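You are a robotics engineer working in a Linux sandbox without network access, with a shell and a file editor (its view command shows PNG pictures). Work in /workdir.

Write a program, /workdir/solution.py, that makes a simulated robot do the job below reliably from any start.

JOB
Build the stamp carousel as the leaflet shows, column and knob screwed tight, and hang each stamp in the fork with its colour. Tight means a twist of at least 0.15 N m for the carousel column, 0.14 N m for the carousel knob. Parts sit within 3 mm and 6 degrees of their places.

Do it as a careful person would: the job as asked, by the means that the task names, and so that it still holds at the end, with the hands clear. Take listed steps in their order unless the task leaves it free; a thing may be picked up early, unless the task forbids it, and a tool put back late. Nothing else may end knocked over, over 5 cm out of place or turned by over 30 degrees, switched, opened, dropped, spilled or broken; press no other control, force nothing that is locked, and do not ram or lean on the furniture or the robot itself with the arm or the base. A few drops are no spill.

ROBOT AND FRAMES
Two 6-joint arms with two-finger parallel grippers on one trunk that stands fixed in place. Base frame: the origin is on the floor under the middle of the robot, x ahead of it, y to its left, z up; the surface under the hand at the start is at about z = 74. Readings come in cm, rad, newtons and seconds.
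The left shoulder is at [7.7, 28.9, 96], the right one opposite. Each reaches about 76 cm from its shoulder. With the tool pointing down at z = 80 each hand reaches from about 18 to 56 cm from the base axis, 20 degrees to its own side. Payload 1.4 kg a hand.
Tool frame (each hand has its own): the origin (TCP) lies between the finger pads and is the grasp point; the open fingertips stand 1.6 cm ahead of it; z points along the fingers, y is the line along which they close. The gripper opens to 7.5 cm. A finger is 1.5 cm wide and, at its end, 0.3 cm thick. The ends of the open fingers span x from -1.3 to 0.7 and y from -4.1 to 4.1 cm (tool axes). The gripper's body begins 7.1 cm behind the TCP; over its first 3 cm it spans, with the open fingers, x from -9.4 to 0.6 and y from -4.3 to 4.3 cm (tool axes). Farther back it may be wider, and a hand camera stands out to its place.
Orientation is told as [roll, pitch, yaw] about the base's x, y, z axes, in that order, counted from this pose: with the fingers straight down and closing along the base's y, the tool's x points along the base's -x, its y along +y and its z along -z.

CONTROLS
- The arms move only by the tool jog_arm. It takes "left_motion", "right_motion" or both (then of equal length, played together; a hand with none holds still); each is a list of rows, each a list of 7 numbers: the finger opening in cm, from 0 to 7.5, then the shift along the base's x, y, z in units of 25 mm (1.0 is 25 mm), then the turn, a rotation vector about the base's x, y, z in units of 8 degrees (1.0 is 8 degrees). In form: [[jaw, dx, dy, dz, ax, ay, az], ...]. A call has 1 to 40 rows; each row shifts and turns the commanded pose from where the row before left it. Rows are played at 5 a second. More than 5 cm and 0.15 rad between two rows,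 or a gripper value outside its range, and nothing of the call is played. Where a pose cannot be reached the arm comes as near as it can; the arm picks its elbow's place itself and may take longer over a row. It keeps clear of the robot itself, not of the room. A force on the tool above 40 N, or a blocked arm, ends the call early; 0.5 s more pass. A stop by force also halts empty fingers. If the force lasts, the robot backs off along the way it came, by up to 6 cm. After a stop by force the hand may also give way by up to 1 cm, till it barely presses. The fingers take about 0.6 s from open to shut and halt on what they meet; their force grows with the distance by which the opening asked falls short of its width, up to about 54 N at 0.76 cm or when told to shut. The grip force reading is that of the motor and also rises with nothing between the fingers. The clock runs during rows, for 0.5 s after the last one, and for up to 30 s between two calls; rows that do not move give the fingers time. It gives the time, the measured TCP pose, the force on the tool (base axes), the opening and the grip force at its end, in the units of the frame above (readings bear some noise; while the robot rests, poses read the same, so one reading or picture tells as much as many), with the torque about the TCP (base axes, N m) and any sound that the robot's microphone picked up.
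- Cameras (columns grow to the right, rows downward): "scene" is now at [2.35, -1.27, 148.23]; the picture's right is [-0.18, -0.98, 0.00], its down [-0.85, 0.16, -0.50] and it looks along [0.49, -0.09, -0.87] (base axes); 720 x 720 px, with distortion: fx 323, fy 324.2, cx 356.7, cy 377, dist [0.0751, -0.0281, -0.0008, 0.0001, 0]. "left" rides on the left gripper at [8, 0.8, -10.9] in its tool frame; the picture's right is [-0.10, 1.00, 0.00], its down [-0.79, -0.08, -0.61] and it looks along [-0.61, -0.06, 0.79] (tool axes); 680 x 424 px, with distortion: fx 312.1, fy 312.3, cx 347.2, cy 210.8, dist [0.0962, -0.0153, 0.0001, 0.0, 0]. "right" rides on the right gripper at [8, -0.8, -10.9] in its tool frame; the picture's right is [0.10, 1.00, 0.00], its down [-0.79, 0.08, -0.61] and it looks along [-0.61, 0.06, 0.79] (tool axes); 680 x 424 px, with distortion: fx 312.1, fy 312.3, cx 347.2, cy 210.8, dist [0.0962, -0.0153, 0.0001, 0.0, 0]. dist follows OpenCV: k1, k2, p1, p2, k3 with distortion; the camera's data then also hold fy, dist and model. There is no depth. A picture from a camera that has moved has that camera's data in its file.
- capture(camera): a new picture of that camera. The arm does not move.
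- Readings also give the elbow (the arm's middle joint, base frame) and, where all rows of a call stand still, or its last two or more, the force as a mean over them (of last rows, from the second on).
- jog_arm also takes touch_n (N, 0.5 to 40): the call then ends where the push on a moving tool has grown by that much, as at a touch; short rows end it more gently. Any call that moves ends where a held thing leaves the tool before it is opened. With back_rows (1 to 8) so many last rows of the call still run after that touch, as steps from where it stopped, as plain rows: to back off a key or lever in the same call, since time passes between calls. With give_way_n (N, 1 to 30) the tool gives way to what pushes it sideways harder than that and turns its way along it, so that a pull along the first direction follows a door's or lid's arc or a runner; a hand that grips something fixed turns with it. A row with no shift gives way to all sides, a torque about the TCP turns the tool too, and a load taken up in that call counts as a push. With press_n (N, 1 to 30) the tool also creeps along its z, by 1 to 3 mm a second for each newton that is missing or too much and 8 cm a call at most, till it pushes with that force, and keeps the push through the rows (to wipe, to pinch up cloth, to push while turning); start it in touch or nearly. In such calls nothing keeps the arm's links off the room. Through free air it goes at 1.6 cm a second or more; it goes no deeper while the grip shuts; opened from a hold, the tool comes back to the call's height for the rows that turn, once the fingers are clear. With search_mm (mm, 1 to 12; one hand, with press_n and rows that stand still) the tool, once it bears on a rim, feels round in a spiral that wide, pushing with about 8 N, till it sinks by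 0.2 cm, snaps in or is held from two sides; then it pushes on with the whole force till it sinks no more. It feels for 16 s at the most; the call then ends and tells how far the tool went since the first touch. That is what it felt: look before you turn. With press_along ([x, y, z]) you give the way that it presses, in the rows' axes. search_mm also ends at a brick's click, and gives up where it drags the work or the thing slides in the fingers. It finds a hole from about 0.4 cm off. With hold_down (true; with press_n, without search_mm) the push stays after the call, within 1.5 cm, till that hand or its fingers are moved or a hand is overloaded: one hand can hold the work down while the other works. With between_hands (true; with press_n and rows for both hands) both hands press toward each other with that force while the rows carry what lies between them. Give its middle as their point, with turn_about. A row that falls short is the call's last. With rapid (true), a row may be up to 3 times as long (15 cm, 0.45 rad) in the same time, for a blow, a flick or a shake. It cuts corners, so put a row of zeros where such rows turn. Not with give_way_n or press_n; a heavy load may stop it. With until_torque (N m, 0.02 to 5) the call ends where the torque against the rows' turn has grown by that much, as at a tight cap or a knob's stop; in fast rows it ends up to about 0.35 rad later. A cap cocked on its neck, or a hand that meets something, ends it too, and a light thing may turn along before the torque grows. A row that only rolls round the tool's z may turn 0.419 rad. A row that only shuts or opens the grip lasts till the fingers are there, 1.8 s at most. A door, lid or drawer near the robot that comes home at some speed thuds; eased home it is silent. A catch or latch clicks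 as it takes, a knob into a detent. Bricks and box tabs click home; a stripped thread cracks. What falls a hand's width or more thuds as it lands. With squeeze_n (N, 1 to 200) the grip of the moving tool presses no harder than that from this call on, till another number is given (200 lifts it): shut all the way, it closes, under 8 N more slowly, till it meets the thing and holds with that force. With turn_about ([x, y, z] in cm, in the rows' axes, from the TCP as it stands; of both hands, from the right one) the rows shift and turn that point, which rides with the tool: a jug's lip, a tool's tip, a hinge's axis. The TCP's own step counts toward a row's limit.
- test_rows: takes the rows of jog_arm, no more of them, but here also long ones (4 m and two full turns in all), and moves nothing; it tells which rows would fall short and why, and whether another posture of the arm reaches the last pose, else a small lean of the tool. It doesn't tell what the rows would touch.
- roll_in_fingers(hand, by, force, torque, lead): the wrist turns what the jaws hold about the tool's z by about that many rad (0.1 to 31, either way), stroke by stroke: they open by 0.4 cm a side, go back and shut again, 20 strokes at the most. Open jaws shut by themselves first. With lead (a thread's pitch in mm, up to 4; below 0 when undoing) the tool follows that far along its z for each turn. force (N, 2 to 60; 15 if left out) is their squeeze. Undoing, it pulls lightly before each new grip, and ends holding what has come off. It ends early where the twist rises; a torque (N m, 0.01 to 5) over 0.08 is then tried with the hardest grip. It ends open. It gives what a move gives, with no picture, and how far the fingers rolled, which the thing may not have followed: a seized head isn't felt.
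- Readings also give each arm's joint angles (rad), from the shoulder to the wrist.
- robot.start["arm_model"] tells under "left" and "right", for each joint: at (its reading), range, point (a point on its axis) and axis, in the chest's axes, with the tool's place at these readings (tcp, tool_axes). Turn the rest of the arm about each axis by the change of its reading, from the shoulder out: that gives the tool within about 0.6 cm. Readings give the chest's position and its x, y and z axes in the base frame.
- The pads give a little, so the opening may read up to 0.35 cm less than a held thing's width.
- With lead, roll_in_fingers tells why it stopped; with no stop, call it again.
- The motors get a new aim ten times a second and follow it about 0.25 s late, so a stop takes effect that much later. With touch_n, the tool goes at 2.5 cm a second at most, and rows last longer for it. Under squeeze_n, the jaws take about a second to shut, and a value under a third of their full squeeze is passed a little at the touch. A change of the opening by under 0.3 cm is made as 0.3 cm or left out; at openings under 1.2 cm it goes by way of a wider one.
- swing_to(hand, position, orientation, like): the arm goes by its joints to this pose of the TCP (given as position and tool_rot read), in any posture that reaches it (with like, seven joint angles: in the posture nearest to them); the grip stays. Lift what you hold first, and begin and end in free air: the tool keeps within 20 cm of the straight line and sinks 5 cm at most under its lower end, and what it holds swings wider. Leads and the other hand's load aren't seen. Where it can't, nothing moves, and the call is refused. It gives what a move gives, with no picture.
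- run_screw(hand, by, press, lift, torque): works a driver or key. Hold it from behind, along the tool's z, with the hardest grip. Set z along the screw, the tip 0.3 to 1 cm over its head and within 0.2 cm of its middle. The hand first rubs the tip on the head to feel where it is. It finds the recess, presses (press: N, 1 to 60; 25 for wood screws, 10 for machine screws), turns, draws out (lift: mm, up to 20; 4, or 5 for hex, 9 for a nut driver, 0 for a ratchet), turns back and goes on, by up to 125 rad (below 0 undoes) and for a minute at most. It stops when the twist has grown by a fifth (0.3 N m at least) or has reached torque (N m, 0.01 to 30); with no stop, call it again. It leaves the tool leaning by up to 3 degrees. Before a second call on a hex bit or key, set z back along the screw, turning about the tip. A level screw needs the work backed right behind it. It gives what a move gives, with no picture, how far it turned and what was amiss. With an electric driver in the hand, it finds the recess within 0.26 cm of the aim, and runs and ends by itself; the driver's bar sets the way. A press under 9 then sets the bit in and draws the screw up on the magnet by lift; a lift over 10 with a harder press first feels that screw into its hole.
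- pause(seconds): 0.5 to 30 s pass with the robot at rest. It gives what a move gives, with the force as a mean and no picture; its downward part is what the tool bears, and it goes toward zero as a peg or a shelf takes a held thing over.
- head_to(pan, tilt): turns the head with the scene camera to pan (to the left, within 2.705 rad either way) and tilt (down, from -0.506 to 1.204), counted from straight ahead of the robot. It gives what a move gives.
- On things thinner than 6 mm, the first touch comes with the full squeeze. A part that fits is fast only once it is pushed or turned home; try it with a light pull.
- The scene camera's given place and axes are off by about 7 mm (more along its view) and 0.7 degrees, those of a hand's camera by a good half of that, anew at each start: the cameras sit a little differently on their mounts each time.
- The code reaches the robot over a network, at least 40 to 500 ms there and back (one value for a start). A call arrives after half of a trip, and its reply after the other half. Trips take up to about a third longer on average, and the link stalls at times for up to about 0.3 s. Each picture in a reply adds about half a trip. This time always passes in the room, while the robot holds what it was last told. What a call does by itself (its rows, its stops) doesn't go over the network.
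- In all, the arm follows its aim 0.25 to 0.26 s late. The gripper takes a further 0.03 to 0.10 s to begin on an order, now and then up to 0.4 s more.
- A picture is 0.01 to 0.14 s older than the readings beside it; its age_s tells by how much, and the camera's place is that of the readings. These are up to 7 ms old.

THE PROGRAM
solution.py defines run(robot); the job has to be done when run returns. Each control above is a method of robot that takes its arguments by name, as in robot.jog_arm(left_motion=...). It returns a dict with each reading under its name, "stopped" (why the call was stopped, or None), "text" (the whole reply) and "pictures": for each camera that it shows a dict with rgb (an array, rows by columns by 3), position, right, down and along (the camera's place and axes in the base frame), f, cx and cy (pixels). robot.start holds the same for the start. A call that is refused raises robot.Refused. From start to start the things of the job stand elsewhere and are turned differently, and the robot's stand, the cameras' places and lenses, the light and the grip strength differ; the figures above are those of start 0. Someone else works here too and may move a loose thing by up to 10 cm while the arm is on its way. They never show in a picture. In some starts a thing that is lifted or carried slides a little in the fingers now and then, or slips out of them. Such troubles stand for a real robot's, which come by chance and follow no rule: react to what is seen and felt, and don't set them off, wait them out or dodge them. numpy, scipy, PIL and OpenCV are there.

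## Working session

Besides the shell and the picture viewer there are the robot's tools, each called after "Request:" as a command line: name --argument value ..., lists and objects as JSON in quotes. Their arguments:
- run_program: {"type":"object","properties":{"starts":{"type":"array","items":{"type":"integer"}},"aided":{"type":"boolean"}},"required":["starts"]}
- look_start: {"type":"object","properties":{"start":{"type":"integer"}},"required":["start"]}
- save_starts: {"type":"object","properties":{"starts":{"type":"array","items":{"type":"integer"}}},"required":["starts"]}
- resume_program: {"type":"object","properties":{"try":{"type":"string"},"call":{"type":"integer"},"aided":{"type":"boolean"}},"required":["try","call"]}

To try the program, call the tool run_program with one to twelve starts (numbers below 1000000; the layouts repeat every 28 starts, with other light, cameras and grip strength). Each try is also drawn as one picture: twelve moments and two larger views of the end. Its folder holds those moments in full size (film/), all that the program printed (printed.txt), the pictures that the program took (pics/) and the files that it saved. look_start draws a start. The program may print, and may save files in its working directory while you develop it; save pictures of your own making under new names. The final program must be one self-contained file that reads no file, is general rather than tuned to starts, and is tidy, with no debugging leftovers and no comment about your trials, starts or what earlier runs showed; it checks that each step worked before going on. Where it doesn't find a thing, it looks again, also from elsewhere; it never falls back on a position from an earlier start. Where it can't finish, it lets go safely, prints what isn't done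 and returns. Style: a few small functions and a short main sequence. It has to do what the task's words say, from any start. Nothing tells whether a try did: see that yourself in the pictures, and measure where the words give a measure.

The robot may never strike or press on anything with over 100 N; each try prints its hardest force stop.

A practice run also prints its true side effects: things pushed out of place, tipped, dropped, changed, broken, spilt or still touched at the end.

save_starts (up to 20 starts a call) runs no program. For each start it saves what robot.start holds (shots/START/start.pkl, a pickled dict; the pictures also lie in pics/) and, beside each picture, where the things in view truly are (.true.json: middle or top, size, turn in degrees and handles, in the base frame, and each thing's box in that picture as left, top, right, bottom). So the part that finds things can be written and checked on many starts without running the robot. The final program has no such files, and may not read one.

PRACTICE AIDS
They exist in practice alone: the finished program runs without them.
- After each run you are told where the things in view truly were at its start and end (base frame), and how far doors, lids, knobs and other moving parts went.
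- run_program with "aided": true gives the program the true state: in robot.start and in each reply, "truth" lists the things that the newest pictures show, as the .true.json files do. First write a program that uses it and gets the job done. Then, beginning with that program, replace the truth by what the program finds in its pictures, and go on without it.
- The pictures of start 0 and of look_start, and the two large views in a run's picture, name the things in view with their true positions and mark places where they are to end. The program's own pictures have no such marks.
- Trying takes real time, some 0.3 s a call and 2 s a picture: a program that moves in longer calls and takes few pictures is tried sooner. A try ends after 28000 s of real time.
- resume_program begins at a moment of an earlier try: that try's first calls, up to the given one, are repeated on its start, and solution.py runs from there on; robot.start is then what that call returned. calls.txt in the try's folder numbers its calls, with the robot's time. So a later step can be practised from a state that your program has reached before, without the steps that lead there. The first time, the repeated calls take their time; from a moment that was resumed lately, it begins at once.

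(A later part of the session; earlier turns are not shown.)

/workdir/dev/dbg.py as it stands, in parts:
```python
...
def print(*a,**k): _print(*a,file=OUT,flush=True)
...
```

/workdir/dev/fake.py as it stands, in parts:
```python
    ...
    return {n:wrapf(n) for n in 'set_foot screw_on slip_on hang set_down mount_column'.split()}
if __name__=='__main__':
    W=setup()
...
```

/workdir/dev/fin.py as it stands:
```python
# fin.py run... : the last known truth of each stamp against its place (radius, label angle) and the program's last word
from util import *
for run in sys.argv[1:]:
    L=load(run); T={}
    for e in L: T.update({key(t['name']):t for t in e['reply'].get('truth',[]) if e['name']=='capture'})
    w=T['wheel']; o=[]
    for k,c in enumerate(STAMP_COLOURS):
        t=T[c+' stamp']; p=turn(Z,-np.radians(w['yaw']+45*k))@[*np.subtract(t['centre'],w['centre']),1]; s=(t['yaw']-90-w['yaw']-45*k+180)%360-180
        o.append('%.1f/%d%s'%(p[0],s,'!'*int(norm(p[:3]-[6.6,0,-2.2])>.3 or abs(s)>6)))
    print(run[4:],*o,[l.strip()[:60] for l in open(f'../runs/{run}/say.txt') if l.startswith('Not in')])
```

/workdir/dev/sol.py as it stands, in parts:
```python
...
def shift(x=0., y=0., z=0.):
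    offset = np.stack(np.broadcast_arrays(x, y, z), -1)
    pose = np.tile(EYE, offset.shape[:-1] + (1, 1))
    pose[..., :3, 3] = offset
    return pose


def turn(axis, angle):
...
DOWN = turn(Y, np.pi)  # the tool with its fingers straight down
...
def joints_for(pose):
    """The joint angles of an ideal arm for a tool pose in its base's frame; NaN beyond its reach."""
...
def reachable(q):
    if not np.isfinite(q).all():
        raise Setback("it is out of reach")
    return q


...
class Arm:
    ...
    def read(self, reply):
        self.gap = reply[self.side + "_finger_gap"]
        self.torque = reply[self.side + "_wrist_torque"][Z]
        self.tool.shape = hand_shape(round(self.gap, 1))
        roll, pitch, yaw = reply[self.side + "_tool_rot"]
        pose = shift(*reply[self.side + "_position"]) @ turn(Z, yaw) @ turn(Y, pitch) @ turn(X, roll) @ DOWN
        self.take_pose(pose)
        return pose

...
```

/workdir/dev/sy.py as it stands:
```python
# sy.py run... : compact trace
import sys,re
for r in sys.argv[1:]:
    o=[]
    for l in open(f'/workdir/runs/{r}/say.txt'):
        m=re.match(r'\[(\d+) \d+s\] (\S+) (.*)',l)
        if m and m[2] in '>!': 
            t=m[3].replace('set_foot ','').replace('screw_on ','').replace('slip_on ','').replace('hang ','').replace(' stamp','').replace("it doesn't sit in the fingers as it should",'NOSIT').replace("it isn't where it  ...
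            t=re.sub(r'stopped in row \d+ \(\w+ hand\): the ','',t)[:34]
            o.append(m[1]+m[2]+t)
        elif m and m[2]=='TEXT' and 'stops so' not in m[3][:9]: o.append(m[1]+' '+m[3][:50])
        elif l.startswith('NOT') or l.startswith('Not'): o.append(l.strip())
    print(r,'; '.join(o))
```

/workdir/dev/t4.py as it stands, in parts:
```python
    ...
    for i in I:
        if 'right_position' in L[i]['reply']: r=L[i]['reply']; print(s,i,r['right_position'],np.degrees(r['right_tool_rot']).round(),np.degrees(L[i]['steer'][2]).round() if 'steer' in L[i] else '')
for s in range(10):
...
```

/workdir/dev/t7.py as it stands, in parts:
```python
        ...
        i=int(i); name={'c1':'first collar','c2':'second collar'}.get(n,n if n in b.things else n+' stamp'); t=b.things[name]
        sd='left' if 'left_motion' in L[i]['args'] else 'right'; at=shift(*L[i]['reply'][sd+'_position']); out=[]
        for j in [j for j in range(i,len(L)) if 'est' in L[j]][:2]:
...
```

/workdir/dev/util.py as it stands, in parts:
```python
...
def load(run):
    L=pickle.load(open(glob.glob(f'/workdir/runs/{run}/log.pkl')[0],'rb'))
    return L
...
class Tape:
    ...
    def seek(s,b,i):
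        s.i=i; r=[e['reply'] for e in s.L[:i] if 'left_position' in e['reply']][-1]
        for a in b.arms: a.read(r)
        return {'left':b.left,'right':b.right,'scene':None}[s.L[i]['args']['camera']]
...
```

Request:
run_program --starts '[84,87,89,92,93,95,97,105,106,108,109,111]' --aided true

```text
start 84: the program ran to its end; ended at 1414 s after 738 calls; force stops 0; side effects: none; picture: runs/030_start84/film.png
truly, at the start (base frame, cm): carousel foot middle [51.0, -9.0, 76.3], turned -90.0 degrees; brass collar middle [58.2, -30.6, 75.2], turned 89.0 degrees; brass collar middle [43.0, -31.2, 75.2], turned -101.0 degrees; red handled stamp middle [29.8, 23.0, 77.2], turned 101.0 degrees; orange handled stamp middle [46.5, -35.5, 77.8], turned -90.0 degrees; yellow handled stamp middle [53.9, 27.2, 77.8], turned -16.0 degrees; green handled stamp middle [46.5, 20.5, 77.8], turned -90.0 degrees; teal handled stamp middle [48.6, 25.1, 77.8], turned -5.0 degrees; blue handled stamp middle [59.8, -43.7, 77.8], turned 57.0 degrees; purple handled stamp middle [42.2, -42.0, 77.8], turned 134.0 degrees; pink handled stamp middle [65.0, -39.9, 77.2], turned 7.0 degrees; carousel wheel middle [51.0, 8.0, 76.5], turned -90.0 degrees; carousel column middle [47.0, -20.5, 81.4], turned -90.0 degrees; carousel knob middle [55.3, -21.8, 75.6], turned 11.0 degrees
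truly, at the end (base frame, cm): carousel foot middle [32.2, -6.2, 75.7], turned -62.0 degrees; brass collar middle [32.2, -6.2, 88.2], turned -19.0 degrees; red handled stamp middle [29.0, -11.9, 84.3], turned -29.0 degrees; orange handled stamp middle [34.0, -12.6, 84.3], turned 15.0 degrees; yellow handled stamp middle [38.0, -9.3, 84.3], turned 61.0 degrees; green handled stamp middle [38.6, -4.2, 84.3], turned 108.0 degrees; teal handled stamp middle [35.3, -0.4, 84.3], turned 153.0 degrees; blue handled stamp middle [30.3, 0.2, 84.3], turned -162.0 degrees; purple handled stamp middle [26.5, -3.0, 84.3], turned -119.0 degrees; pink handled stamp middle [25.8, -8.1, 84.3], turned -72.0 degrees; carousel wheel middle [32.2, -6.2, 86.5], turned -118.0 degrees; carousel column middle [32.2, -6.2, 83.0], turned 41.0 degrees; carousel knob middle [32.2, -6.2, 90.0], turned 67.0 degrees; stamp board middle [51.0, -9.0, 75.2], turned -90.0 degrees

start 87: the program ran to its end; ended at 1596 s after 786 calls; force stops 0; side effects: none; picture: runs/030_start87/film.png
truly, at the start (base frame, cm): carousel foot middle [51.0, 1.0, 76.3], turned -90.0 degrees; brass collar middle [54.5, -40.6, 74.6], turned 147.0 degrees; brass collar middle [43.9, -16.2, 75.2], turned 121.0 degrees; red handled stamp middle [43.8, 35.0, 77.8], turned 85.0 degrees; orange handled stamp middle [42.6, -21.7, 77.8], turned 170.0 degrees; yellow handled stamp middle [50.0, 34.1, 77.8], turned -19.0 degrees; green handled stamp middle [28.8, 19.7, 77.2], turned 70.0 degrees; teal handled stamp middle [54.5, 36.9, 77.8], turned 5.0 degrees; blue handled stamp middle [65.3, -30.9, 75.3], turned -35.0 degrees; purple handled stamp middle [46.4, -27.7, 77.8], turned 105.0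 degrees; pink handled stamp middle [56.8, -34.8, 77.8], turned 88.0 degrees; carousel wheel middle [51.0, 18.0, 76.5], turned -90.0 degrees; carousel column middle [47.0, -10.5, 81.4], turned -90.0 degrees; carousel knob middle [48.3, -21.3, 75.6], turned -27.0 degrees; stamp board middle [51.0, 1.0, 75.2], turned -90.0 degrees
truly, at the end (base frame, cm): carousel foot middle [32.6, -5.8, 75.7], turned -115.0 degrees; brass collar middle [32.6, -5.8, 88.2], turned 110.0 degrees; red handled stamp middle [28.3, -10.7, 84.3], turned -41.0 degrees; orange handled stamp middle [32.9, -12.6, 84.3], turned 4.0 degrees; yellow handled stamp middle [37.5, -10.2, 84.3], turned 48.0 degrees; green handled stamp middle [39.2, -5.3, 84.3], turned 93.0 degrees; teal handled stamp middle [37.0, -0.8, 84.3], turned 140.0 degrees; blue handled stamp middle [32.2, 0.6, 84.3], turned -175.0 degrees; purple handled stamp middle [27.8, -1.4, 84.3], turned -130.0 degrees; pink handled stamp middle [26.2, -6.2, 84.3], turned -87.0 degrees; carousel wheel middle [32.6, -5.8, 86.5], turned -132.0 degrees; carousel column middle [32.6, -5.8, 83.0], turned -18.0 degrees; carousel knob middle [32.6, -5.8, 90.0], turned 120.0 degrees
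535 blue stopped in row 6 (right hand): the held thing left the tool;

start 89: the program ran to its end; ended at 1240 s after 702 calls; force stops 0; side effects: none; picture: runs/030_start89/film.png
truly, at the start (base frame, cm): carousel foot middle [51.0, 1.0, 76.3], turned -90.0 degrees; brass collar middle [54.2, -22.1, 75.2], turned 35.0 degrees; brass collar middle [43.4, -19.6, 75.2], turned -83.0 degrees; red handled stamp middle [46.4, 33.5, 77.8], turned -52.0 degrees; orange handled stamp middle [43.5, -23.5, 77.8], turned 0.0 degrees; green handled stamp middle [33.6, 17.9, 77.2], turned 127.0 degrees; teal handled stamp middle [52.6, 37.7, 77.8], turned -177.0 degrees; blue handled stamp middle [56.6, -38.1, 77.6], turned -40.0 degrees; purple handled stamp middle [46.4, -35.4, 77.8], turned -179.0 degrees; pink handled stamp middle [50.9, -41.4, 77.2], turned -157.0 degrees; carousel wheel middle [51.0, 18.0, 76.5], turned -90.0 degrees; carousel column middle [47.0, -10.5, 81.4], turned -90.0 degrees; carousel knob middle [60.9, -16.7, 75.4], turned 149.0 degrees; stamp board middle [51.0, 1.0, 75.2], turned -90.0 degrees; stamp carousel leaflet middle [72.1, 9.4, 87.3], turned -89.0 degrees
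truly, at the end (base frame, cm): carousel foot middle [32.5, -4.8, 75.7], turned -110.0 degrees; brass collar middle [32.5, -4.8, 88.2], turned -102.0 degrees; red handled stamp middle [27.6, -9.4, 84.3], turned -45.0 degrees; orange handled stamp middle [32.2, -11.4, 84.3], turned -1.0 degrees; yellow handled stamp middle [36.9, -9.5, 84.3], turned 44.0 degrees; green handled stamp middle [39.0, -5.0, 84.3], turned 89.0 degrees; teal handled stamp middle [37.2, -0.3, 84.3], turned 133.0 degrees; blue handled stamp middle [32.7, 1.6, 84.3], turned 179.0 degrees; purple handled stamp middle [27.9, 0.0, 84.3], turned -135.0 degrees; pink handled stamp middle [25.9, -4.7, 84.3], turned -92.0 degrees; carousel wheel middle [32.4, -4.8, 86.5], turned -137.0 degrees; carousel column middle [32.5, -4.8, 83.0], turned 106.0 degrees; carousel knob middle [32.5, -4.8, 90.0], turned -49.0 degrees

start 92: the program ran to its end; ended at 1472 s after 757 calls; force stops 0; side effects: none; picture: runs/030_start92/film.png
truly, at the start (base frame, cm): carousel foot middle [51.0, 11.0, 76.3], turned -90.0 degrees; brass collar middle [59.5, -16.1, 75.2], turned 54.0 degrees; brass collar middle [46.4, -5.4, 75.2], turned -156.0 degrees; red handled stamp middle [34.8, 32.5, 77.2], turned -77.0 degrees; orange handled stamp middle [46.2, -12.9, 77.8], turned -4.0 degrees; yellow handled stamp middle [53.0, 40.5, 77.8], turned -90.0 degrees; green handled stamp middle [44.1, 44.5, 77.8], turned -35.0 degrees; teal handled stamp middle [54.5, 48.2, 77.8], turned -133.0 degrees; blue handled stamp middle [61.6, -28.1, 77.4], turned -22.0 degrees; purple handled stamp middle [46.5, -22.0, 77.8], turned -90.0 degrees; pink handled stamp middle [53.0, -24.9, 77.8],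 turned -33.0 degrees; carousel wheel middle [51.0, 28.0, 76.5], turned -90.0 degrees; carousel column middle [47.0, -0.5, 81.4], turned -90.0 degrees; carousel knob middle [58.0, -8.5, 75.6], turned -169.0 degrees; stamp board middle [51.0, 11.0, 75.2], turned -90.0 degrees; stamp carousel leaflet middle [75.0, 16.8, 87.3], turned -97.0 degrees
truly, at the end (base frame, cm): carousel foot middle [32.8, -5.6, 75.7], turned -131.0 degrees; brass collar middle [32.8, -5.6, 88.2], turned 87.0 degrees; red handled stamp middle [26.8, -8.6, 84.3], turned -60.0 degrees; orange handled stamp middle [30.7, -11.9, 84.3], turned -18.0 degrees; yellow handled stamp middle [35.8, -11.4, 84.3], turned 27.0 degrees; green handled stamp middle [39.1, -7.5, 84.3], turned 40.0 degrees; teal handled stamp middle [38.6, -2.6, 84.3], turned 117.0 degrees; blue handled stamp middle [34.7, 0.6, 84.3], turned 163.0 degrees; purple handled stamp middle [29.8, 0.1, 84.3], turned -154.0 degrees; pink handled stamp middle [26.4, -3.6, 84.3], turned -108.0 degrees; carousel wheel middle [32.8, -5.6, 86.5], turned -153.0 degrees; carousel column middle [32.8, -5.6, 83.0], turned 141.0 degrees; carousel knob middle [32.8, -5.6, 90.0], turned -58.0 degrees; stamp board middle [51.0, 11.0, 75.2], turned -90.0 degrees

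start 93: the program ran to its end; ended at 1229 s after 753 calls; force stops 0; side effects: none; picture: runs/030_start93/film.png
truly, at the start (base frame, cm): carousel foot middle [51.0, 1.0, 76.3], turned -90.0 degrees; brass collar middle [54.0, -22.5, 75.2], turned -24.0 degrees; brass collar middle [45.7, -20.2, 75.2], turned 19.0 degrees; red handled stamp middle [37.3, 21.9, 77.2], turned -45.0 degrees; orange handled stamp middle [46.5, -25.5, 77.8], turned -90.0 degrees; yellow handled stamp middle [48.2, 35.5, 77.8], turned -89.0 degrees; green handled stamp middle [43.0, 30.4, 77.8], turned -54.0 degrees; teal handled stamp middle [53.0, 36.0, 77.8], turned -90.0 degrees; blue handled stamp middle [63.4, -22.8, 77.2], turned 15.0 degrees; purple handled stamp middle [43.9, -31.3, 77.8], turned -46.0 degrees; pink handled stamp middle [58.2, -40.9, 77.2], turned -79.0 degrees; carousel wheel middle [51.0, 18.0, 76.5], turned -90.0 degrees; carousel column middle [47.0, -10.5, 81.4], turned -90.0 degrees; carousel knob middle [47.6, -42.0, 75.0], turned -109.0 degrees; stamp board middle [51.0, 1.0, 75.2], turned -90.0 degrees
truly, at the end (base frame, cm): carousel foot middle [32.4, -5.2, 75.7], turned -106.0 degrees; brass collar middle [32.5, -5.2, 88.2], turned 7.0 degrees; red handled stamp middle [28.9, -10.8, 84.3], turned -32.0 degrees; orange handled stamp middle [33.9, -11.7, 84.3], turned 13.0 degrees; yellow handled stamp middle [37.9, -8.7, 84.3], turned 55.0 degrees; green handled stamp middle [39.0, -3.7, 84.3], turned 103.0 degrees; teal handled stamp middle [36.1, 0.5, 84.3], turned 147.0 degrees; blue handled stamp middle [31.1, 1.2, 84.3], turned -169.0 degrees; purple handled stamp middle [26.8, -1.7, 84.3], turned -122.0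 degrees; pink handled stamp middle [25.8, -6.6, 84.3], turned -76.0 degrees; carousel wheel middle [32.5, -5.2, 86.5], turned -123.0 degrees; carousel column middle [32.4, -5.2, 83.0], turned -29.0 degrees; carousel knob middle [32.4, -5.2, 90.0], turned 44.0 degrees
228 wheel stopped in row 6 (left hand): the held thing left the tool;

start 95: the program ran to its end; ended at 980 s after 604 calls; force stops 0; side effects: none; picture: runs/030_start95/film.png
truly, at the start (base frame, cm): carousel foot middle [51.0, -4.0, 76.3], turned -90.0 degrees; brass collar middle [57.0, -21.3, 75.2], turned -33.0 degrees; brass collar middle [43.4, -23.6, 75.2], turned 25.0 degrees; red handled stamp middle [28.6, 26.1, 77.2], turned -33.0 degrees; orange handled stamp middle [46.5, -30.5, 77.8], turned -90.0 degrees; yellow handled stamp middle [53.0, 25.5, 77.8], turned -90.0 degrees; green handled stamp middle [29.8, 20.5, 77.2], turned 39.0 degrees; teal handled stamp middle [53.0, 31.0, 77.8], turned -90.0 degrees; blue handled stamp middle [58.6, -13.4, 77.8], turned 160.0 degrees; purple handled stamp middle [46.5, -37.0, 77.8], turned -90.0 degrees; pink handled stamp middle [50.2, -47.0, 77.2], turned -64.0 degrees; carousel wheel middle [51.0, 13.0, 76.5], turned -90.0 degrees; carousel column middle [47.0, -15.5, 81.4], turned -90.0 degrees; carousel knob middle [59.9, -27.1, 75.6], turned 141.0 degrees; stamp board middle [51.0, -4.0, 75.2], turned -90.0 degrees
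truly, at the end (base frame, cm): carousel foot middle [32.7, -6.9, 75.7], turned -76.0 degrees; red handled stamp middle [28.9, 26.6, 77.2], turned -31.0 degrees; orange handled stamp middle [46.5, -30.5, 77.8], turned -90.0 degrees; yellow handled stamp middle [53.0, 25.5, 77.8], turned -90.0 degrees; green handled stamp middle [29.8, 20.5, 77.2], turned 39.0 degrees; teal handled stamp middle [53.0, 31.0, 77.8], turned -90.0 degrees; blue handled stamp middle [58.6, -13.4, 77.8], turned 160.0 degrees; purple handled stamp middle [46.5, -37.0, 77.8], turned -90.0 degrees; pink handled stamp middle [50.2, -47.0, 77.2], turned -64.0 degrees; carousel wheel middle [32.8, -6.9, 86.5], turned -123.0 degrees; carousel column middle [32.7, -6.9, 83.0], turned 7.0 degrees; stamp board middle [51.0, -4.0, 75.2], turned -90.0 degrees
282 knob no hand can get at it
458 red the arm can't get there
470 red the arm can't get there

start 97: the program ran to its end; ended at 1206 s after 713 calls; force stops 0; side effects: none; picture: runs/030_start97/film.png
truly, at the start (base frame, cm): carousel foot middle [51.0, -4.0, 76.3], turned -90.0 degrees; brass collar middle [56.1, -27.8, 75.2], turned -160.0 degrees; brass collar middle [47.0, -22.5, 75.2], turned -90.0 degrees; red handled stamp middle [30.1, 16.8, 77.2], turned -156.0 degrees; orange handled stamp middle [43.0, -30.4, 77.8], turned 159.0 degrees; yellow handled stamp middle [53.0, 25.5, 77.8], turned -90.0 degrees; green handled stamp middle [43.6, 25.3, 77.8], turned 163.0 degrees; teal handled stamp middle [53.4, 33.3, 77.8], turned 99.0 degrees; blue handled stamp middle [58.1, -34.4, 77.8], turned 42.0 degrees; purple handled stamp middle [42.7, -36.8, 77.8], turned -17.0 degrees; pink handled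 stamp middle [64.2, -39.6, 77.2], turned -125.0 degrees; carousel wheel middle [51.0, 13.0, 76.5], turned -90.0 degrees; carousel column middle [47.0, -15.5, 81.4], turned -90.0 degrees; carousel knob middle [60.7, -20.2, 75.5], turned 102.0 degrees
truly, at the end (base frame, cm): carousel foot middle [32.6, -7.0, 75.7], turned -67.0 degrees; brass collar middle [32.6, -7.0, 88.2], turned -44.0 degrees; red handled stamp middle [29.3, -12.9, 84.3], turned -30.0 degrees; orange handled stamp middle [34.4, -13.3, 84.3], turned 16.0 degrees; yellow handled stamp middle [38.4, -10.0, 84.3], turned 61.0 degrees; green handled stamp middle [38.9, -5.1, 84.3], turned 107.0 degrees; teal handled stamp middle [35.6, -1.3, 84.3], turned 150.0 degrees; blue handled stamp middle [30.7, -0.7, 84.3], turned -161.0 degrees; purple handled stamp middle [26.8, -3.9, 84.3], turned -118.0 degrees; pink handled stamp middle [26.3, -8.9, 84.3], turned -74.0 degrees; carousel wheel middle [32.6, -6.9, 86.5], turned -118.0 degrees; carousel column middle [32.6, -7.0, 83.0], turned 24.0 degrees; carousel knob middle [32.6, -7.0, 90.0], turned -145.0 degrees

start 105: the program ran to its end; ended at 1175 s after 723 calls; force stops 0; side effects: none; picture: runs/030_start105/film.png
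truly, at the start (base frame, cm): carousel foot middle [51.0, -4.0, 76.3], turned -90.0 degrees; brass collar middle [54.6, -18.1, 75.2], turned 166.0 degrees; brass collar middle [43.2, -29.0, 75.2], turned -95.0 degrees; red handled stamp middle [42.7, 32.9, 77.8], turned -55.0 degrees; orange handled stamp middle [47.0, -33.7, 77.8], turned 126.0 degrees; yellow handled stamp middle [53.0, 25.5, 77.8], turned -90.0 degrees; green handled stamp middle [36.4, 17.5, 77.2], turned 64.0 degrees; teal handled stamp middle [53.0, 31.0, 77.8], turned -90.0 degrees; blue handled stamp middle [55.2, -28.1, 77.8], turned 89.0 degrees; purple handled stamp middle [46.4, -39.8, 77.8], turned 148.0 degrees; pink handled stamp middle [58.9, -23.2, 77.8], turned 66.0 degrees; carousel wheel middle [51.0, 13.0, 76.5], turned -90.0 degrees; carousel column middle [47.0, -15.5, 81.4], turned -90.0 degrees; carousel knob middle [60.2, -42.1, 75.5], turned 166.0 degrees; stamp board middle [51.0, -4.0, 75.2], turned -90.0 degrees
truly, at the end (base frame, cm): carousel foot middle [32.7, -6.6, 75.7], turned -74.0 degrees; brass collar middle [32.7, -6.7, 88.2], turned 174.0 degrees; red handled stamp middle [28.4, -11.6, 84.3], turned -42.0 degrees; orange handled stamp middle [33.1, -13.2, 84.3], turned 12.0 degrees; yellow handled stamp middle [37.7, -11.0, 84.3], turned 48.0 degrees; green handled stamp middle [39.2, -6.1, 84.3], turned 94.0 degrees; teal handled stamp middle [37.1, -1.6, 84.3], turned 138.0 degrees; blue handled stamp middle [32.2, -0.1, 84.3], turned -177.0 degrees; purple handled stamp middle [27.7, -2.2, 84.3], turned -130.0 degrees; pink handled stamp middle [26.3, -7.1, 84.3], turned -86.0 degrees; carousel wheel middle [32.7, -6.7, 86.5], turned -131.0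 degrees; carousel column middle [32.7, -6.6, 83.0], turned 16.0 degrees; carousel knob middle [32.7, -6.6, 90.0], turned 113.0 degrees

start 106: the program ran to its end; ended at 1179 s after 714 calls; force stops 0; side effects: none; picture: runs/030_start106/film.png
truly, at the start (base frame, cm): carousel foot middle [56.0, 1.1, 76.3], turned -90.0 degrees; brass collar middle [64.3, -17.8, 75.2], turned 140.0 degrees; brass collar middle [51.0, -20.6, 75.2], turned 164.0 degrees; red handled stamp middle [34.2, 22.6, 77.2], turned 148.0 degrees; orange handled stamp middle [47.1, -31.2, 77.8], turned 108.0 degrees; yellow handled stamp middle [52.0, 38.3, 77.8], turned 98.0 degrees; green handled stamp middle [28.8, 29.9, 77.2], turned 60.0 degrees; teal handled stamp middle [56.7, 31.5, 77.8], turned 24.0 degrees; blue handled stamp middle [54.3, -15.3, 77.8], turned 142.0 degrees; purple handled stamp middle [51.5, -31.9, 77.8], turned -90.0 degrees; pink handled stamp middle [54.5, -26.0, 77.8], turned 4.0 degrees; carousel wheel middle [56.0, 18.1, 76.5], turned -90.0 degrees; carousel column middle [52.0, -10.4, 81.4], turned -90.0 degrees; carousel knob middle [64.4, -33.1, 75.6], turned -111.0 degrees; stamp board middle [56.0, 1.1, 75.2], turned -90.0 degrees
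truly, at the end (base frame, cm): carousel foot middle [32.1, -6.1, 75.7], turned -126.0 degrees; brass collar middle [32.1, -6.0, 88.2], turned 172.0 degrees; red handled stamp middle [27.3, -10.5, 84.3], turned -47.0 degrees; orange handled stamp middle [31.9, -12.7, 84.3], turned -1.0 degrees; yellow handled stamp middle [36.5, -10.8, 84.3], turned 42.0 degrees; green handled stamp middle [38.7, -6.2, 84.3], turned 88.0 degrees; teal handled stamp middle [36.8, -1.6, 84.3], turned 134.0 degrees; blue handled stamp middle [32.3, 0.5, 84.3], turned 177.0 degrees; purple handled stamp middle [27.5, -1.3, 84.3], turned -137.0 degrees; pink handled stamp middle [25.3, -5.9, 84.3], turned -91.0 degrees; carousel wheel middle [32.0, -6.0, 86.5], turned -137.0 degrees; carousel column middle [32.1, -6.1, 83.0], turned -56.0 degrees; carousel knob middle [32.1, -6.1, 90.0], turned 29.0 degrees

start 108: the program ran to its end; ended at 1238 s after 711 calls; force stops 0; side effects: none; picture: runs/030_start108/film.png
truly, at the start (base frame, cm): carousel foot middle [51.0, -4.0, 76.3], turned -90.0 degrees; brass collar middle [62.6, -39.0, 74.6], turned 168.0 degrees; brass collar middle [43.4, -26.3, 75.2], turned 99.0 degrees; red handled stamp middle [43.2, 29.8, 77.8], turned 129.0 degrees; orange handled stamp middle [44.1, -31.2, 77.8], turned 111.0 degrees; yellow handled stamp middle [53.0, 25.5, 77.8], turned -90.0 degrees; green handled stamp middle [31.8, 15.8, 77.2], turned 82.0 degrees; teal handled stamp middle [54.6, 35.4, 77.5], turned -37.0 degrees; blue handled stamp middle [49.0, -26.1, 77.8], turned -57.0 degrees; purple handled stamp middle [46.6, -38.2, 77.8], turned -145.0 degrees; pink handled stamp middle [59.1, -13.8, 77.8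], turned -38.0 degrees; carousel wheel middle [51.0, 13.0, 76.5], turned -90.0 degrees; carousel column middle [47.0, -15.5, 81.4], turned -90.0 degrees; carousel knob middle [58.4, -23.7, 75.6], turned -19.0 degrees; stamp board middle [51.0, -4.0, 75.2], turned -90.0 degrees; stamp carousel leaflet middle [73.8, -10.4, 87.3], turned -91.0 degrees
truly, at the end (base frame, cm): carousel foot middle [32.7, -6.3, 75.7], turned -72.0 degrees; brass collar middle [32.7, -6.3, 88.2], turned 170.0 degrees; red handled stamp middle [30.2, -12.2, 84.3], turned -22.0 degrees; orange handled stamp middle [35.1, -12.4, 84.3], turned 21.0 degrees; yellow handled stamp middle [38.7, -8.9, 84.3], turned 67.0 degrees; green handled stamp middle [38.9, -3.8, 84.3], turned 111.0 degrees; teal handled stamp middle [35.3, -0.2, 84.3], turned 156.0 degrees; blue handled stamp middle [30.2, -0.1, 84.3], turned -158.0 degrees; purple handled stamp middle [26.7, -3.7, 84.3], turned -114.0 degrees; pink handled stamp middle [26.5, -8.7, 84.3], turned -68.0 degrees; carousel wheel middle [32.7, -6.3, 86.5], turned -114.0 degrees; carousel column middle [32.7, -6.3, 83.0], turned 102.0 degrees; carousel knob middle [32.7, -6.3, 90.0], turned 132.0 degrees

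start 109: the program ran to its end; ended at 1434 s after 754 calls; force stops 0; side effects: none; picture: runs/030_start109/film.png
truly, at the start (base frame, cm): carousel foot middle [51.0, -4.0, 76.3], turned -90.0 degrees; brass collar middle [55.1, -26.5, 75.2], turned -87.0 degrees; brass collar middle [42.4, -22.4, 75.2], turned -178.0 degrees; red handled stamp middle [30.3, 30.4, 77.2], turned -149.0 degrees; orange handled stamp middle [46.5, -30.5, 77.8], turned -90.0 degrees; yellow handled stamp middle [34.8, 10.5, 77.2], turned -66.0 degrees; green handled stamp middle [46.2, 30.8, 77.8], turned 132.0 degrees; blue handled stamp middle [53.9, -46.9, 77.2], turned -34.0 degrees; purple handled stamp middle [46.5, -37.0, 77.8], turned -90.0 degrees; pink handled stamp middle [52.0, -13.4, 77.8], turned 77.0 degrees; carousel wheel middle [51.0, 13.0, 76.5], turned -90.0 degrees; carousel column middle [47.0, -15.5, 81.4], turned -90.0 degrees; carousel knob middle [64.6, -30.9, 75.0], turned 39.0 degrees; stamp board middle [51.0, -4.0, 75.2], turned -90.0 degrees
truly, at the end (base frame, cm): carousel foot middle [31.7, -6.1, 75.7], turned -74.0 degrees; brass collar middle [31.7, -6.1, 88.2], turned -152.0 degrees; red handled stamp middle [27.9, -11.5, 84.3], turned -37.0 degrees; orange handled stamp middle [32.9, -12.6, 84.3], turned 11.0 degrees; yellow handled stamp middle [37.2, -9.9, 84.3], turned 56.0 degrees; green handled stamp middle [38.2, -5.0, 84.3], turned 99.0 degrees; teal handled stamp middle [35.6, -0.7, 84.3], turned 147.0 degrees; blue handled stamp middle [30.6, 0.4, 84.3], turned -171.0 degrees; purple handled stamp middle [26.5, -2.4, 84.3], turned -122.0 degrees; pink handled stamp middle [25.4, -7.2, 84.3], turned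 -79.0 degrees; carousel wheel middle [31.8, -6.1, 86.5], turned -126.0 degrees; carousel column middle [31.7, -6.1, 83.0], turned 92.0 degrees; carousel knob middle [31.7, -6.1, 90.0], turned -171.0 degrees

start 111: the program ran to its end; ended at 1240 s after 707 calls; force stops 0; side effects: none; picture: runs/030_start111/film.png
truly, at the start (base frame, cm): carousel foot middle [51.0, -9.0, 76.3], turned -90.0 degrees; brass collar middle [55.8, -24.0, 75.2], turned 15.0 degrees; brass collar middle [44.2, -32.4, 75.2], turned 53.0 degrees; red handled stamp middle [46.5, 26.0, 77.8], turned -90.0 degrees; orange handled stamp middle [46.5, -39.4, 77.8], turned 24.0 degrees; yellow handled stamp middle [52.4, 24.6, 77.8], turned -72.0 degrees; green handled stamp middle [35.7, 13.4, 77.2], turned 170.0 degrees; teal handled stamp middle [54.0, 31.2, 77.4], turned -21.0 degrees; blue handled stamp middle [61.6, -27.9, 77.2], turned -95.0 degrees; purple handled stamp middle [42.6, -27.1, 77.8], turned -60.0 degrees; pink handled stamp middle [53.9, -52.2, 75.3], turned -145.0 degrees; carousel wheel middle [51.0, 8.0, 76.5], turned -90.0 degrees; carousel column middle [47.0, -20.5, 81.4], turned -90.0 degrees; carousel knob middle [58.0, -19.2, 75.6], turned -37.0 degrees; stamp board middle [51.0, -9.0, 75.2], turned -90.0 degrees
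truly, at the end (base frame, cm): carousel foot middle [33.0, -7.5, 75.7], turned -63.0 degrees; brass collar middle [33.0, -7.5, 88.2], turned 37.0 degrees; red handled stamp middle [29.0, -12.7, 84.3], turned -37.0 degrees; orange handled stamp middle [33.9, -14.0, 84.3], turned 10.0 degrees; yellow handled stamp middle [38.1, -11.3, 84.3], turned 55.0 degrees; green handled stamp middle [39.5, -6.6, 84.3], turned 100.0 degrees; teal handled stamp middle [36.9, -2.2, 84.3], turned 143.0 degrees; blue handled stamp middle [32.1, -0.9, 84.3], turned -172.0 degrees; purple handled stamp middle [27.8, -3.6, 84.3], turned -127.0 degrees; pink handled stamp middle [26.4, -8.5, 84.3], turned -81.0 degrees; carousel wheel middle [32.9, -7.5, 86.5], turned -127.0 degrees; carousel column middle [33.0, -7.5, 83.0], turned 57.0 degrees; carousel knob middle [33.0, -7.5, 90.0], turned -13.0 degrees; stamp board middle [51.0, -9.0, 75.2], turned -90.0 degrees
```

```bash
cd /workdir/dev; cp -r ../src ../src_030; python3 fin.py $(ls ../runs | grep ^030 | grep -v 95); python3 sy.py $(ls ../runs | grep ^030) | sed 's/.*\(; [0-9]*>knob\)/\1/' | cut -c1-600; tail -25 ../runs/030_start95/say.txt | cut -c1-250
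```

```text
start105 6.5/-1 6.5/8! 6.6/-1 6.5/0 6.7/-1 6.6/-1 6.7/1 6.4/0 []
start106 6.5/0 6.7/1 6.6/-1 6.7/0 6.5/1 6.5/-1 6.5/0 6.7/1 []
start108 6.4/2 6.6/0 6.5/1 6.7/0 6.6/0 6.7/1 6.5/0 6.6/1 []
start109 6.7/-1 6.6/2 6.6/2 6.5/0 6.6/3 6.6/0 6.5/4 6.5/2 []
start111 6.5/0 6.6/2 6.4/2 6.7/2 6.6/0 6.6/0 6.4/0 6.6/1 []
start84 6.5/-1 6.6/-2 6.6/-1 6.7/1 6.6/1 6.7/1 6.5/-1 6.7/1 []
start87 6.5/1 6.8/1 6.6/0 6.6/0 6.7/2 6.4/2 6.5/2 6.4/0 []
start89 6.6/2 6.6/1 6.5/1 6.6/1 6.6/0 6.4/1 6.6/2 6.5/0 []
start92 6.7/3 6.6/0 6.5/0 6.6/-32! 6.5/0 6.5/1 6.4/-1 6.7/0 []
start93 6.7/1 6.6/1 6.4/-2 6.7/1 6.7/0 6.6/-1 6.7/1 6.8/2 []
start97 6.8/-2 6.6/-1 6.6/-1 6.6/0 6.4/-2 6.5/2 6.5/0 6.6/-1 []
; 289>knob; 305>set_down right knob; 442>red; 454>refind red []; 480>teal; 493>refind teal []; 518>orange; 528>refind orange []; 547>blue; 557>refind blue []; 577>yellow; 586>set_down left yellow; 608>refind yellow []; 626>purple; 636>refind purple []; 652>green; 662>refind green []; 682>pink; 692>refind pink []
; 262>knob; 271>set_down right knob; 426>red; 444>refind red []; 464>teal; 479>refind teal []; 496>orange; 510>refind orange []; 528>blue; 544>refind blue []; 565>yellow; 577>refind yellow []; 597>purple; 607>refind purple []; 639>green; 649>refind green []; 666>pink; 681>refind pink []
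; 288>knob; 295>set_down right knob; 442>red; 454>refind red []; 471>teal; 484>refind teal []; 503>orange; 515>refind orange []; 530>blue; 540>refind blue []; 559>yellow; 570>set_down left yellow; 587>refind yellow []; 607>purple; 617>refind purple []; 636>green; 649>refind green []; 666>pink; 676>refind pink []
; 285>knob; 294>set_down right knob; 458>red; 471>refind red []; 487>teal; 499>refind teal []; 516>orange; 526>refind orange []; 543>blue; 559>refind blue []; 576>yellow; 586>refind yellow []; 605>purple; 617>refind purple []; 633>green; 643>refind green []; 662>pink; 678>refind pink []; 709>yellow; 723>refind yellow []
; 252>knob; 399>red; 409>refind red []; 430>teal; 445>refind teal []; 471>orange; 483>refind orange []; 500>blue; 510>refind blue []; 527>yellow; 534>set_down left yellow; 553>refind yellow []; 572>purple; 582>refind purple []; 606>green; 616>refind green []; 635>pink; 642>set_down right pink; 656>set_down right pink; 673>refind pink []
; 280>knob; 449>red; 463>refind red []; 483>teal; 500>refind teal []; 516>orange; 526>refind orange []; 542>blue; 562>refind blue []; 581>yellow; 591>refind yellow []; 608>purple; 623>refind purple []; 642>green; 655>refind green []; 672>pink; 683>set_down right pink; 705>refind pink []
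; 247>knob; 408>red; 420>refind red []; 438>teal; 452>refind teal []; 470>orange; 480>refind orange []; 495>blue; 506>set_down right blue; 522>set_down right blue; 535!blue held thing left the tool; the; 541>hunt blue; 542>blue; 551>set_down right blue; 565>set_down right blue; 582>refind blue []; 602>yellow; 612>refind yellow []; 632>purple; 642>refind purple []; 659>green; 669>refind green []; 686>pink; 701>refind pink []; 736>orange; 748>refind orange []
; 268>knob; 275>set_down right knob; 436>red; 451>refind red []; 468>teal; 480>refind teal []; 498>orange; 508>refind orange []; 524>blue; 543>refind blue []; 561>yellow; 568>set_down left yellow; 588>refind yellow []; 604>purple; 614>refind purple []; 631>green; 641>refind green []; 660>pink; 672>refind pink []
; 275>knob; 284>set_down right knob; 440>red; 456>refind red []; 475>teal; 487>refind teal []; 505>orange; 520>refind orange []; 541>blue; 551>set_down right blue; 571>refind blue [('blue', 0.95, 0.7)]; 589>yellow; 599>set_down left yellow; 616>refind yellow []; 637>purple; 649>refind purple []; 669>green; 676>set_down left green; 696>refind green [('green', 0.81, 0.4); 714>pink; 726>refind pink []
; 318>knob; 479>red; 489>refind red [('red', 0.93, 0.8)]; 514>teal; 531>refind teal []; 559>orange; 569>refind orange []; 588>blue; 605>refind blue []; 623>yellow; 633>refind yellow []; 652>purple; 662>refind purple []; 679>green; 689>refind green [('green', 0.84, 0.5); 708>pink; 722>refind pink []
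; 288>knob; 297>set_down right knob; 452>red; 458!red the arm can't get there; 461>hunt red; 462>red; 470!red the arm can't get there; 470>put_away right red; 472!put_away right red it sits badly i; 472>put_away right red; 474!put_away right red it sits badly i; 474>put_away right red; 476!put_away right red it sits badly i; 476>put_away right red; 478!put_away right red it sits badly i; 478>put_away right red; 480!put_away right red it sits badly i; 480>put_away right red; 482!put_away right red it sits badly i; 482>put_away right red; 484!put_away right red it sits badly i; 484>put_away righ
; 275>knob; 282>set_down right knob; 436>red; 448>refind red []; 467>teal; 484>refind teal []; 501>orange; 511>refind orange []; 536>blue; 552>refind blue []; 571>yellow; 585>refind yellow []; 601>purple; 613>refind purple []; 630>green; 640>refind green []; 666>pink; 682>refind pink []
[584 962s] ! put_away right red it sits badly in the fingers
Setback with the purple stamp: it sits badly in the fingers
[584 962s] > put_away right red
[586 964s] ! put_away right red it sits badly in the fingers
Setback with the purple stamp: it sits badly in the fingers
[586 964s] > put_away right red
[588 965s] ! put_away right red it sits badly in the fingers
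Setback with the green stamp: it sits badly in the fingers
[588 965s] > put_away right red
[590 966s] ! put_away right red it sits badly in the fingers
Setback with the green stamp: it sits badly in the fingers
[590 966s] > put_away right red
[592 968s] ! put_away right red it sits badly in the fingers
Setback with the pink stamp: it sits badly in the fingers
[592 968s] > put_away right red
[594 969s] ! put_away right red it sits badly in the fingers
Setback with the pink stamp: it sits badly in the fingers
[594 969s] > put_away right red
[596 970s] ! put_away right red it sits badly in the fingers
[596 970s] > put_away right red
[598 972s] ! put_away right red it sits badly in the fingers
[598 972s] > put_away right red
[600 973s] ! put_away right red it sits badly in the fingers
Not in place: red stamp, teal stamp, orange stamp, blue stamp, yellow stamp, purple stamp, green stamp, pink stamp
[604 980s] real 1808 cpu 193 pics 188
```

```bash
cd /workdir/dev; sed -i "s/^def _refind.*/def _refind(b,r,thing,arm,*a):\n    _look(b,None,arm); f=[e for e in LOG if e['name']=='capture'][-1]['est']['fits']\n    if f: say('> refind',short(thing.name),f)/" dbg.py; grep -n "TEXT" ../runs/030_start95/say.txt | cut -c1-300; python3 lg.py 030_start95 450 473 m | cut -c1-230
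```

```text
450 847s r 14 27.6,-36.4,97.0 g5.3 F-1,1,0 T0.00  qerr [ 0.  -0.5  0.2 -0.4  0.3 -0.1]  
451 848s r 0 27.6,-36.4,97.0 g5.3 F0,1,0 T0.01   
453 858s r 26 27.4,23.4,84.0 g4.7 F-1,-2,-1 T-0.04  qerr [ 0.2 -0.   0.3 -0.4 -0.2  0. ]  
455 860s r 7 28.2,25.8,80.5 g4.7 F1,3,0 T-0.03  qerr [ 0.1  0.3 -0.4  0.3 -0.3 -0. ]  
457 861s r 1 27.7,25.8,80.1 g4.7 F2,5,0 T-0.01  qerr [-0.3  2.  -0.7  0.8 -0.8 -0.7]  
458 862s r 1 27.9,25.9,80.3 g4.7 F1,3,-2 T-0.01   
459 870s r 28 27.8,-35.8,99.4 g4.7 F-1,0,0 T-0.06  qerr [ 0.5 -2.  -4.   3.4  1.3  1.3]  
460 871s r 0 27.4,-36.1,97.7 g4.7 F0,0,1 T-0.05   
463 880s r 22 27.3,23.5,84.2 g4.7 F0,2,-1 T-0.02  qerr [ 0.2  0.4 -0.6  0.3  0.1  0. ]  
465 882s r 7 28.1,25.8,80.5 g4.7 F0,2,0 T0.00  qerr [ 0.1  0.2 -0.3  0.3 -0.3 -0.1]  
467 884s r 1 28.0,25.8,80.6 g4.7 F2,4,-1 T0.03  qerr [ 0.   1.8 -1.2  1.3 -0.8 -0.7]  
468 885s r 1 28.1,25.8,80.4 g4.7 F1,0,0 T-0.04  qerr [-0.   0.2 -0.  -0.1 -0.  -0.1]  
469 886s r 2 28.0,25.8,80.4 g2.1 F0,0,0 T-0.04   
470 887s r 6 28.1,25.8,80.5 g2.1 F0,0,0 T0.01   
472 888s r 5 28.1,25.8,80.5 g2.1 F0,0,0 T-0.02   
```

View /workdir/runs/030_start95/film.png

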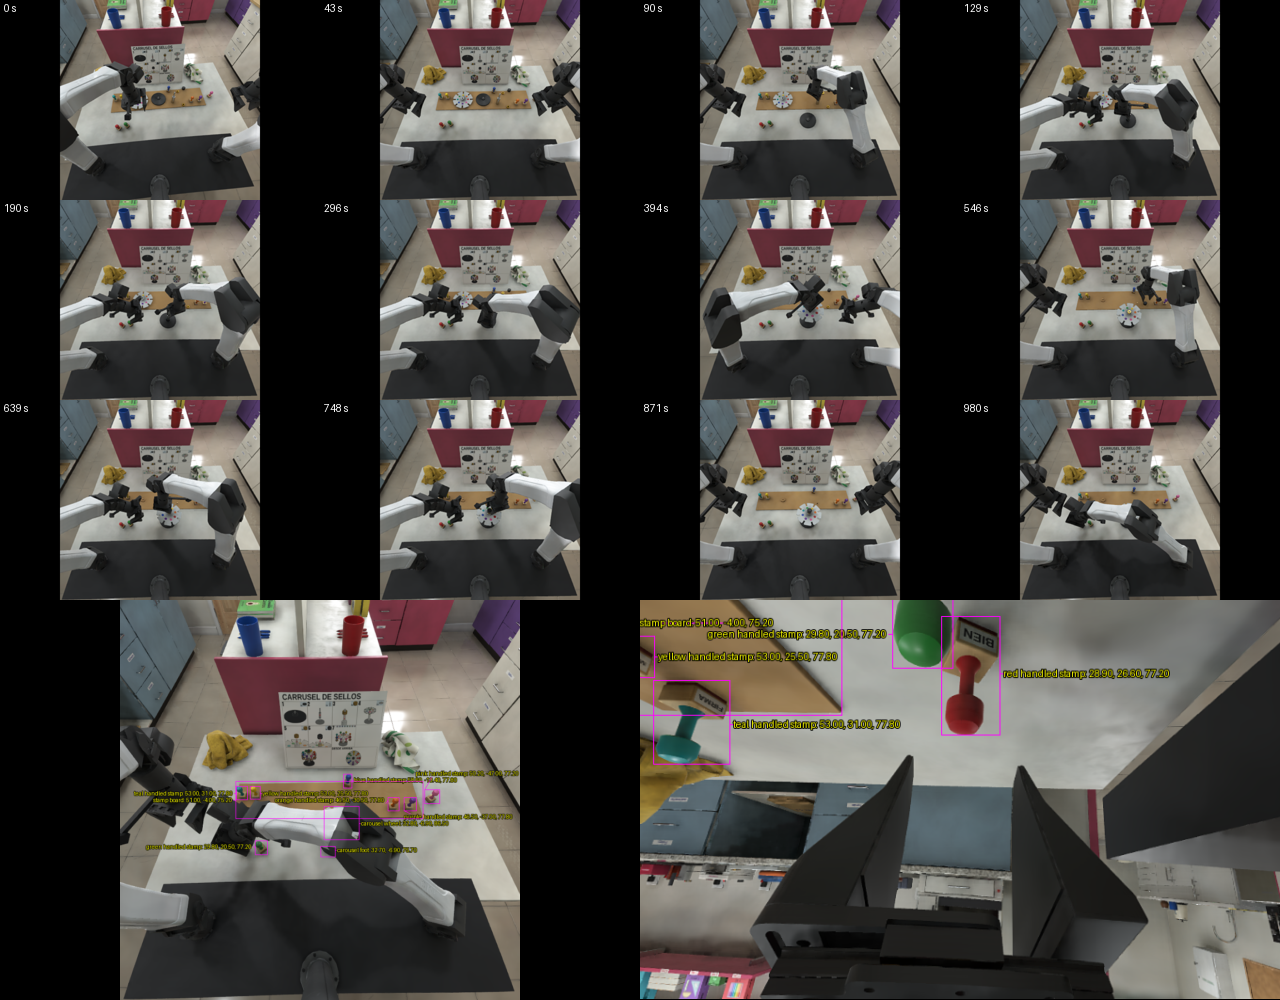

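```bash
cd /workdir/dev; cat > t1.py <<'E'
from util import *
L=load('030_start95')
for i in (455,457,458,467,468,469,470,472,601,602,603,604):
    e=L[i]; r=e['reply']
    if 'right_position' not in r: continue
    t=r['text']; k=t.find('out of reach'); print(i,np.degrees(r['right_joint angles']).round(),np.degrees(e['steer'][1][-1]).round(1) if 'steer' in e else '',t[max(0,k-150):k+200].replace('\n','|') if k>=0 else '')
L=load('029_start62')
for i,e in enumerate(L):
    t=e['reply']['text']; k=t.find('out of reach')
    if k>=0: print(i,np.degrees(e['reply']['right_joint angles']).round(),t[max(0,k-150):k+200].replace('\n','|'))
E
python3 t1.py
```

```text
455 [67. 62.  0. 56. 27. 84. -6.] [ 67.1  61.3 -33.8  27.    6.2  -5.6] 
457 [67. 62.  0. 57. 27. 84. -6.] [ 67.7  59.5 -32.6  25.8   6.9  -4.9] 
458 [67. 61.  0. 57. 26. 84. -6.]  nger_gap: 4.7|right_grip_force: 0.0|right_joint angles: [1.173, 1.072, 0.0, 0.99, 0.461, 1.461, -0.098]|right_elbow: [15.7, -6.81, 108.61]|right hand out of reach, approached as far as the arm can: row 1 (row 1: the arm would meet the other arm; short by 0.8 cm and 0.0 rad)|right joints allow a turn about the tool's z of: [0.0, -1.92]|chest positio
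467 [67. 61.  0. 56. 27. 84. -6.] [ 67.2  59.6 -32.7  25.8   6.9  -4.9] 
468 [67. 61.  0. 56. 27. 84. -6.] [ 67.2  61.2 -33.5  26.8   6.2  -5.5] 
469 [67. 61.  0. 56. 27. 84. -6.]  
470 [67. 61.  0. 56. 27. 84. -6.]  ger_gap: 2.14|right_grip_force: 60.2|right_joint angles: [1.171, 1.07, 0.0, 0.984, 0.468, 1.464, -0.098]|right_elbow: [15.8, -6.8, 108.69]|right hand out of reach, approached as far as the arm can: row 1 (row 1: the arm would meet the other arm; short by 1.8 cm and 0.017 rad)|right joints allow a turn about the tool's z of: [0.0, -1.92]|chest posit
472 [67. 61.  0. 56. 27. 84. -6.]  ger_gap: 2.14|right_grip_force: 59.8|right_joint angles: [1.171, 1.07, 0.0, 0.984, 0.468, 1.464, -0.098]|right_elbow: [15.8, -6.8, 108.69]|right hand out of reach, approached as far as the arm can: row 1 (row 1: the arm would meet the other arm; short by 3.9 cm and 0.052 rad)|right joints allow a turn about the tool's z of: [0.0, -1.92]|chest posit
601 [67. 61.  0. 58. 25. 84. -6.] [ 67.1  61.5 -33.2  25.1   6.1  -5.5] 
602 [67. 61.  0. 58. 25. 84. -6.] [ 67.2  60.6 -32.6  24.9   6.1  -5.5] 
603 [67. 61.  0. 58. 25. 84. -6.]  
604 [67. 50.  0. 67. 25. 83. -6.] [ 66.6  50.6 -22.3  24.6   6.5  -6. ] 
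178 [ 51.  36.   0.  92.  57.  93. -36.] ger_gap: 4.86|right_grip_force: 0.0|right_joint angles: [0.885, 0.625, 0.0, 1.6, 0.988, 1.627, -0.634]|right_elbow: [17.01, -16.5, 117.41]|right hand out of reach, approached as far as the arm can: row 1 (row 1: the arm would meet the other arm; short by 1.2 cm and 0.017 rad)|right joints allow a turn about the tool's z of: [2.793, 0.0]|chest posit
```

```bash
cd /workdir/dev; cat > t2.py <<'E'
from util import *
import os
from multiprocessing import Pool
def job(run):
    try: L=load(run)
    except Exception: return []
    R=[]
    for i,e in enumerate(L):
        r=e['reply']
        if 'left_position' not in r: continue
        Q=[]
        for s,g in (('left',1),('right',-1)):
            ro,pi,ya=r[s+'_tool_rot']; P=shift(*r[s+'_position'])@turn(Z,ya)@turn(Y,pi)@turn(X,ro)@DOWN; Q.append(joints_for(inv(shift(6,30*g,96))@P))
        t=r['text']; k=t.find('out of reach')
        R.append((run,i,np.array(Q),t[k:].split('\n')[0][40:] if k>=0 else '','left_motion' in e['args']))
    return R
if __name__=='__main__':
    R=sum(Pool(2).map(job,[r for r in sorted(os.listdir('../runs')) if r[:3]>='023']),[]); pickle.dump(R,open('qq.pkl','wb'))
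    seen=set()
    for r in R:
        if r[3] and (r[0],r[3][14:40]) not in seen: seen.add((r[0],r[3][14:40])); print(r[0],r[1],r[3][:110])
E
python3 t2.py
```

```text
025_start9 48 rm can: row 7 (row 7: the arm would meet the other arm; short by 1.0 cm and 0.122 rad)
025_start9 50 rm can: row 1 (row 1: the arm would meet the other arm; short by 1.5 cm and 0.035 rad)
025_start9 67 rm can: row 2 (row 2: the arm would meet the other arm; short by 1.3 cm and 0.0 rad)
026_start18 462 rm can: row 4 (row 4: the arm would meet the other arm; short by 1.0 cm and 0.035 rad)
029_start62 178 rm can: row 1 (row 1: the arm would meet the other arm; short by 1.2 cm and 0.017 rad)
030_start95 458 rm can: row 1 (row 1: the arm would meet the other arm; short by 0.8 cm and 0.0 rad)
```

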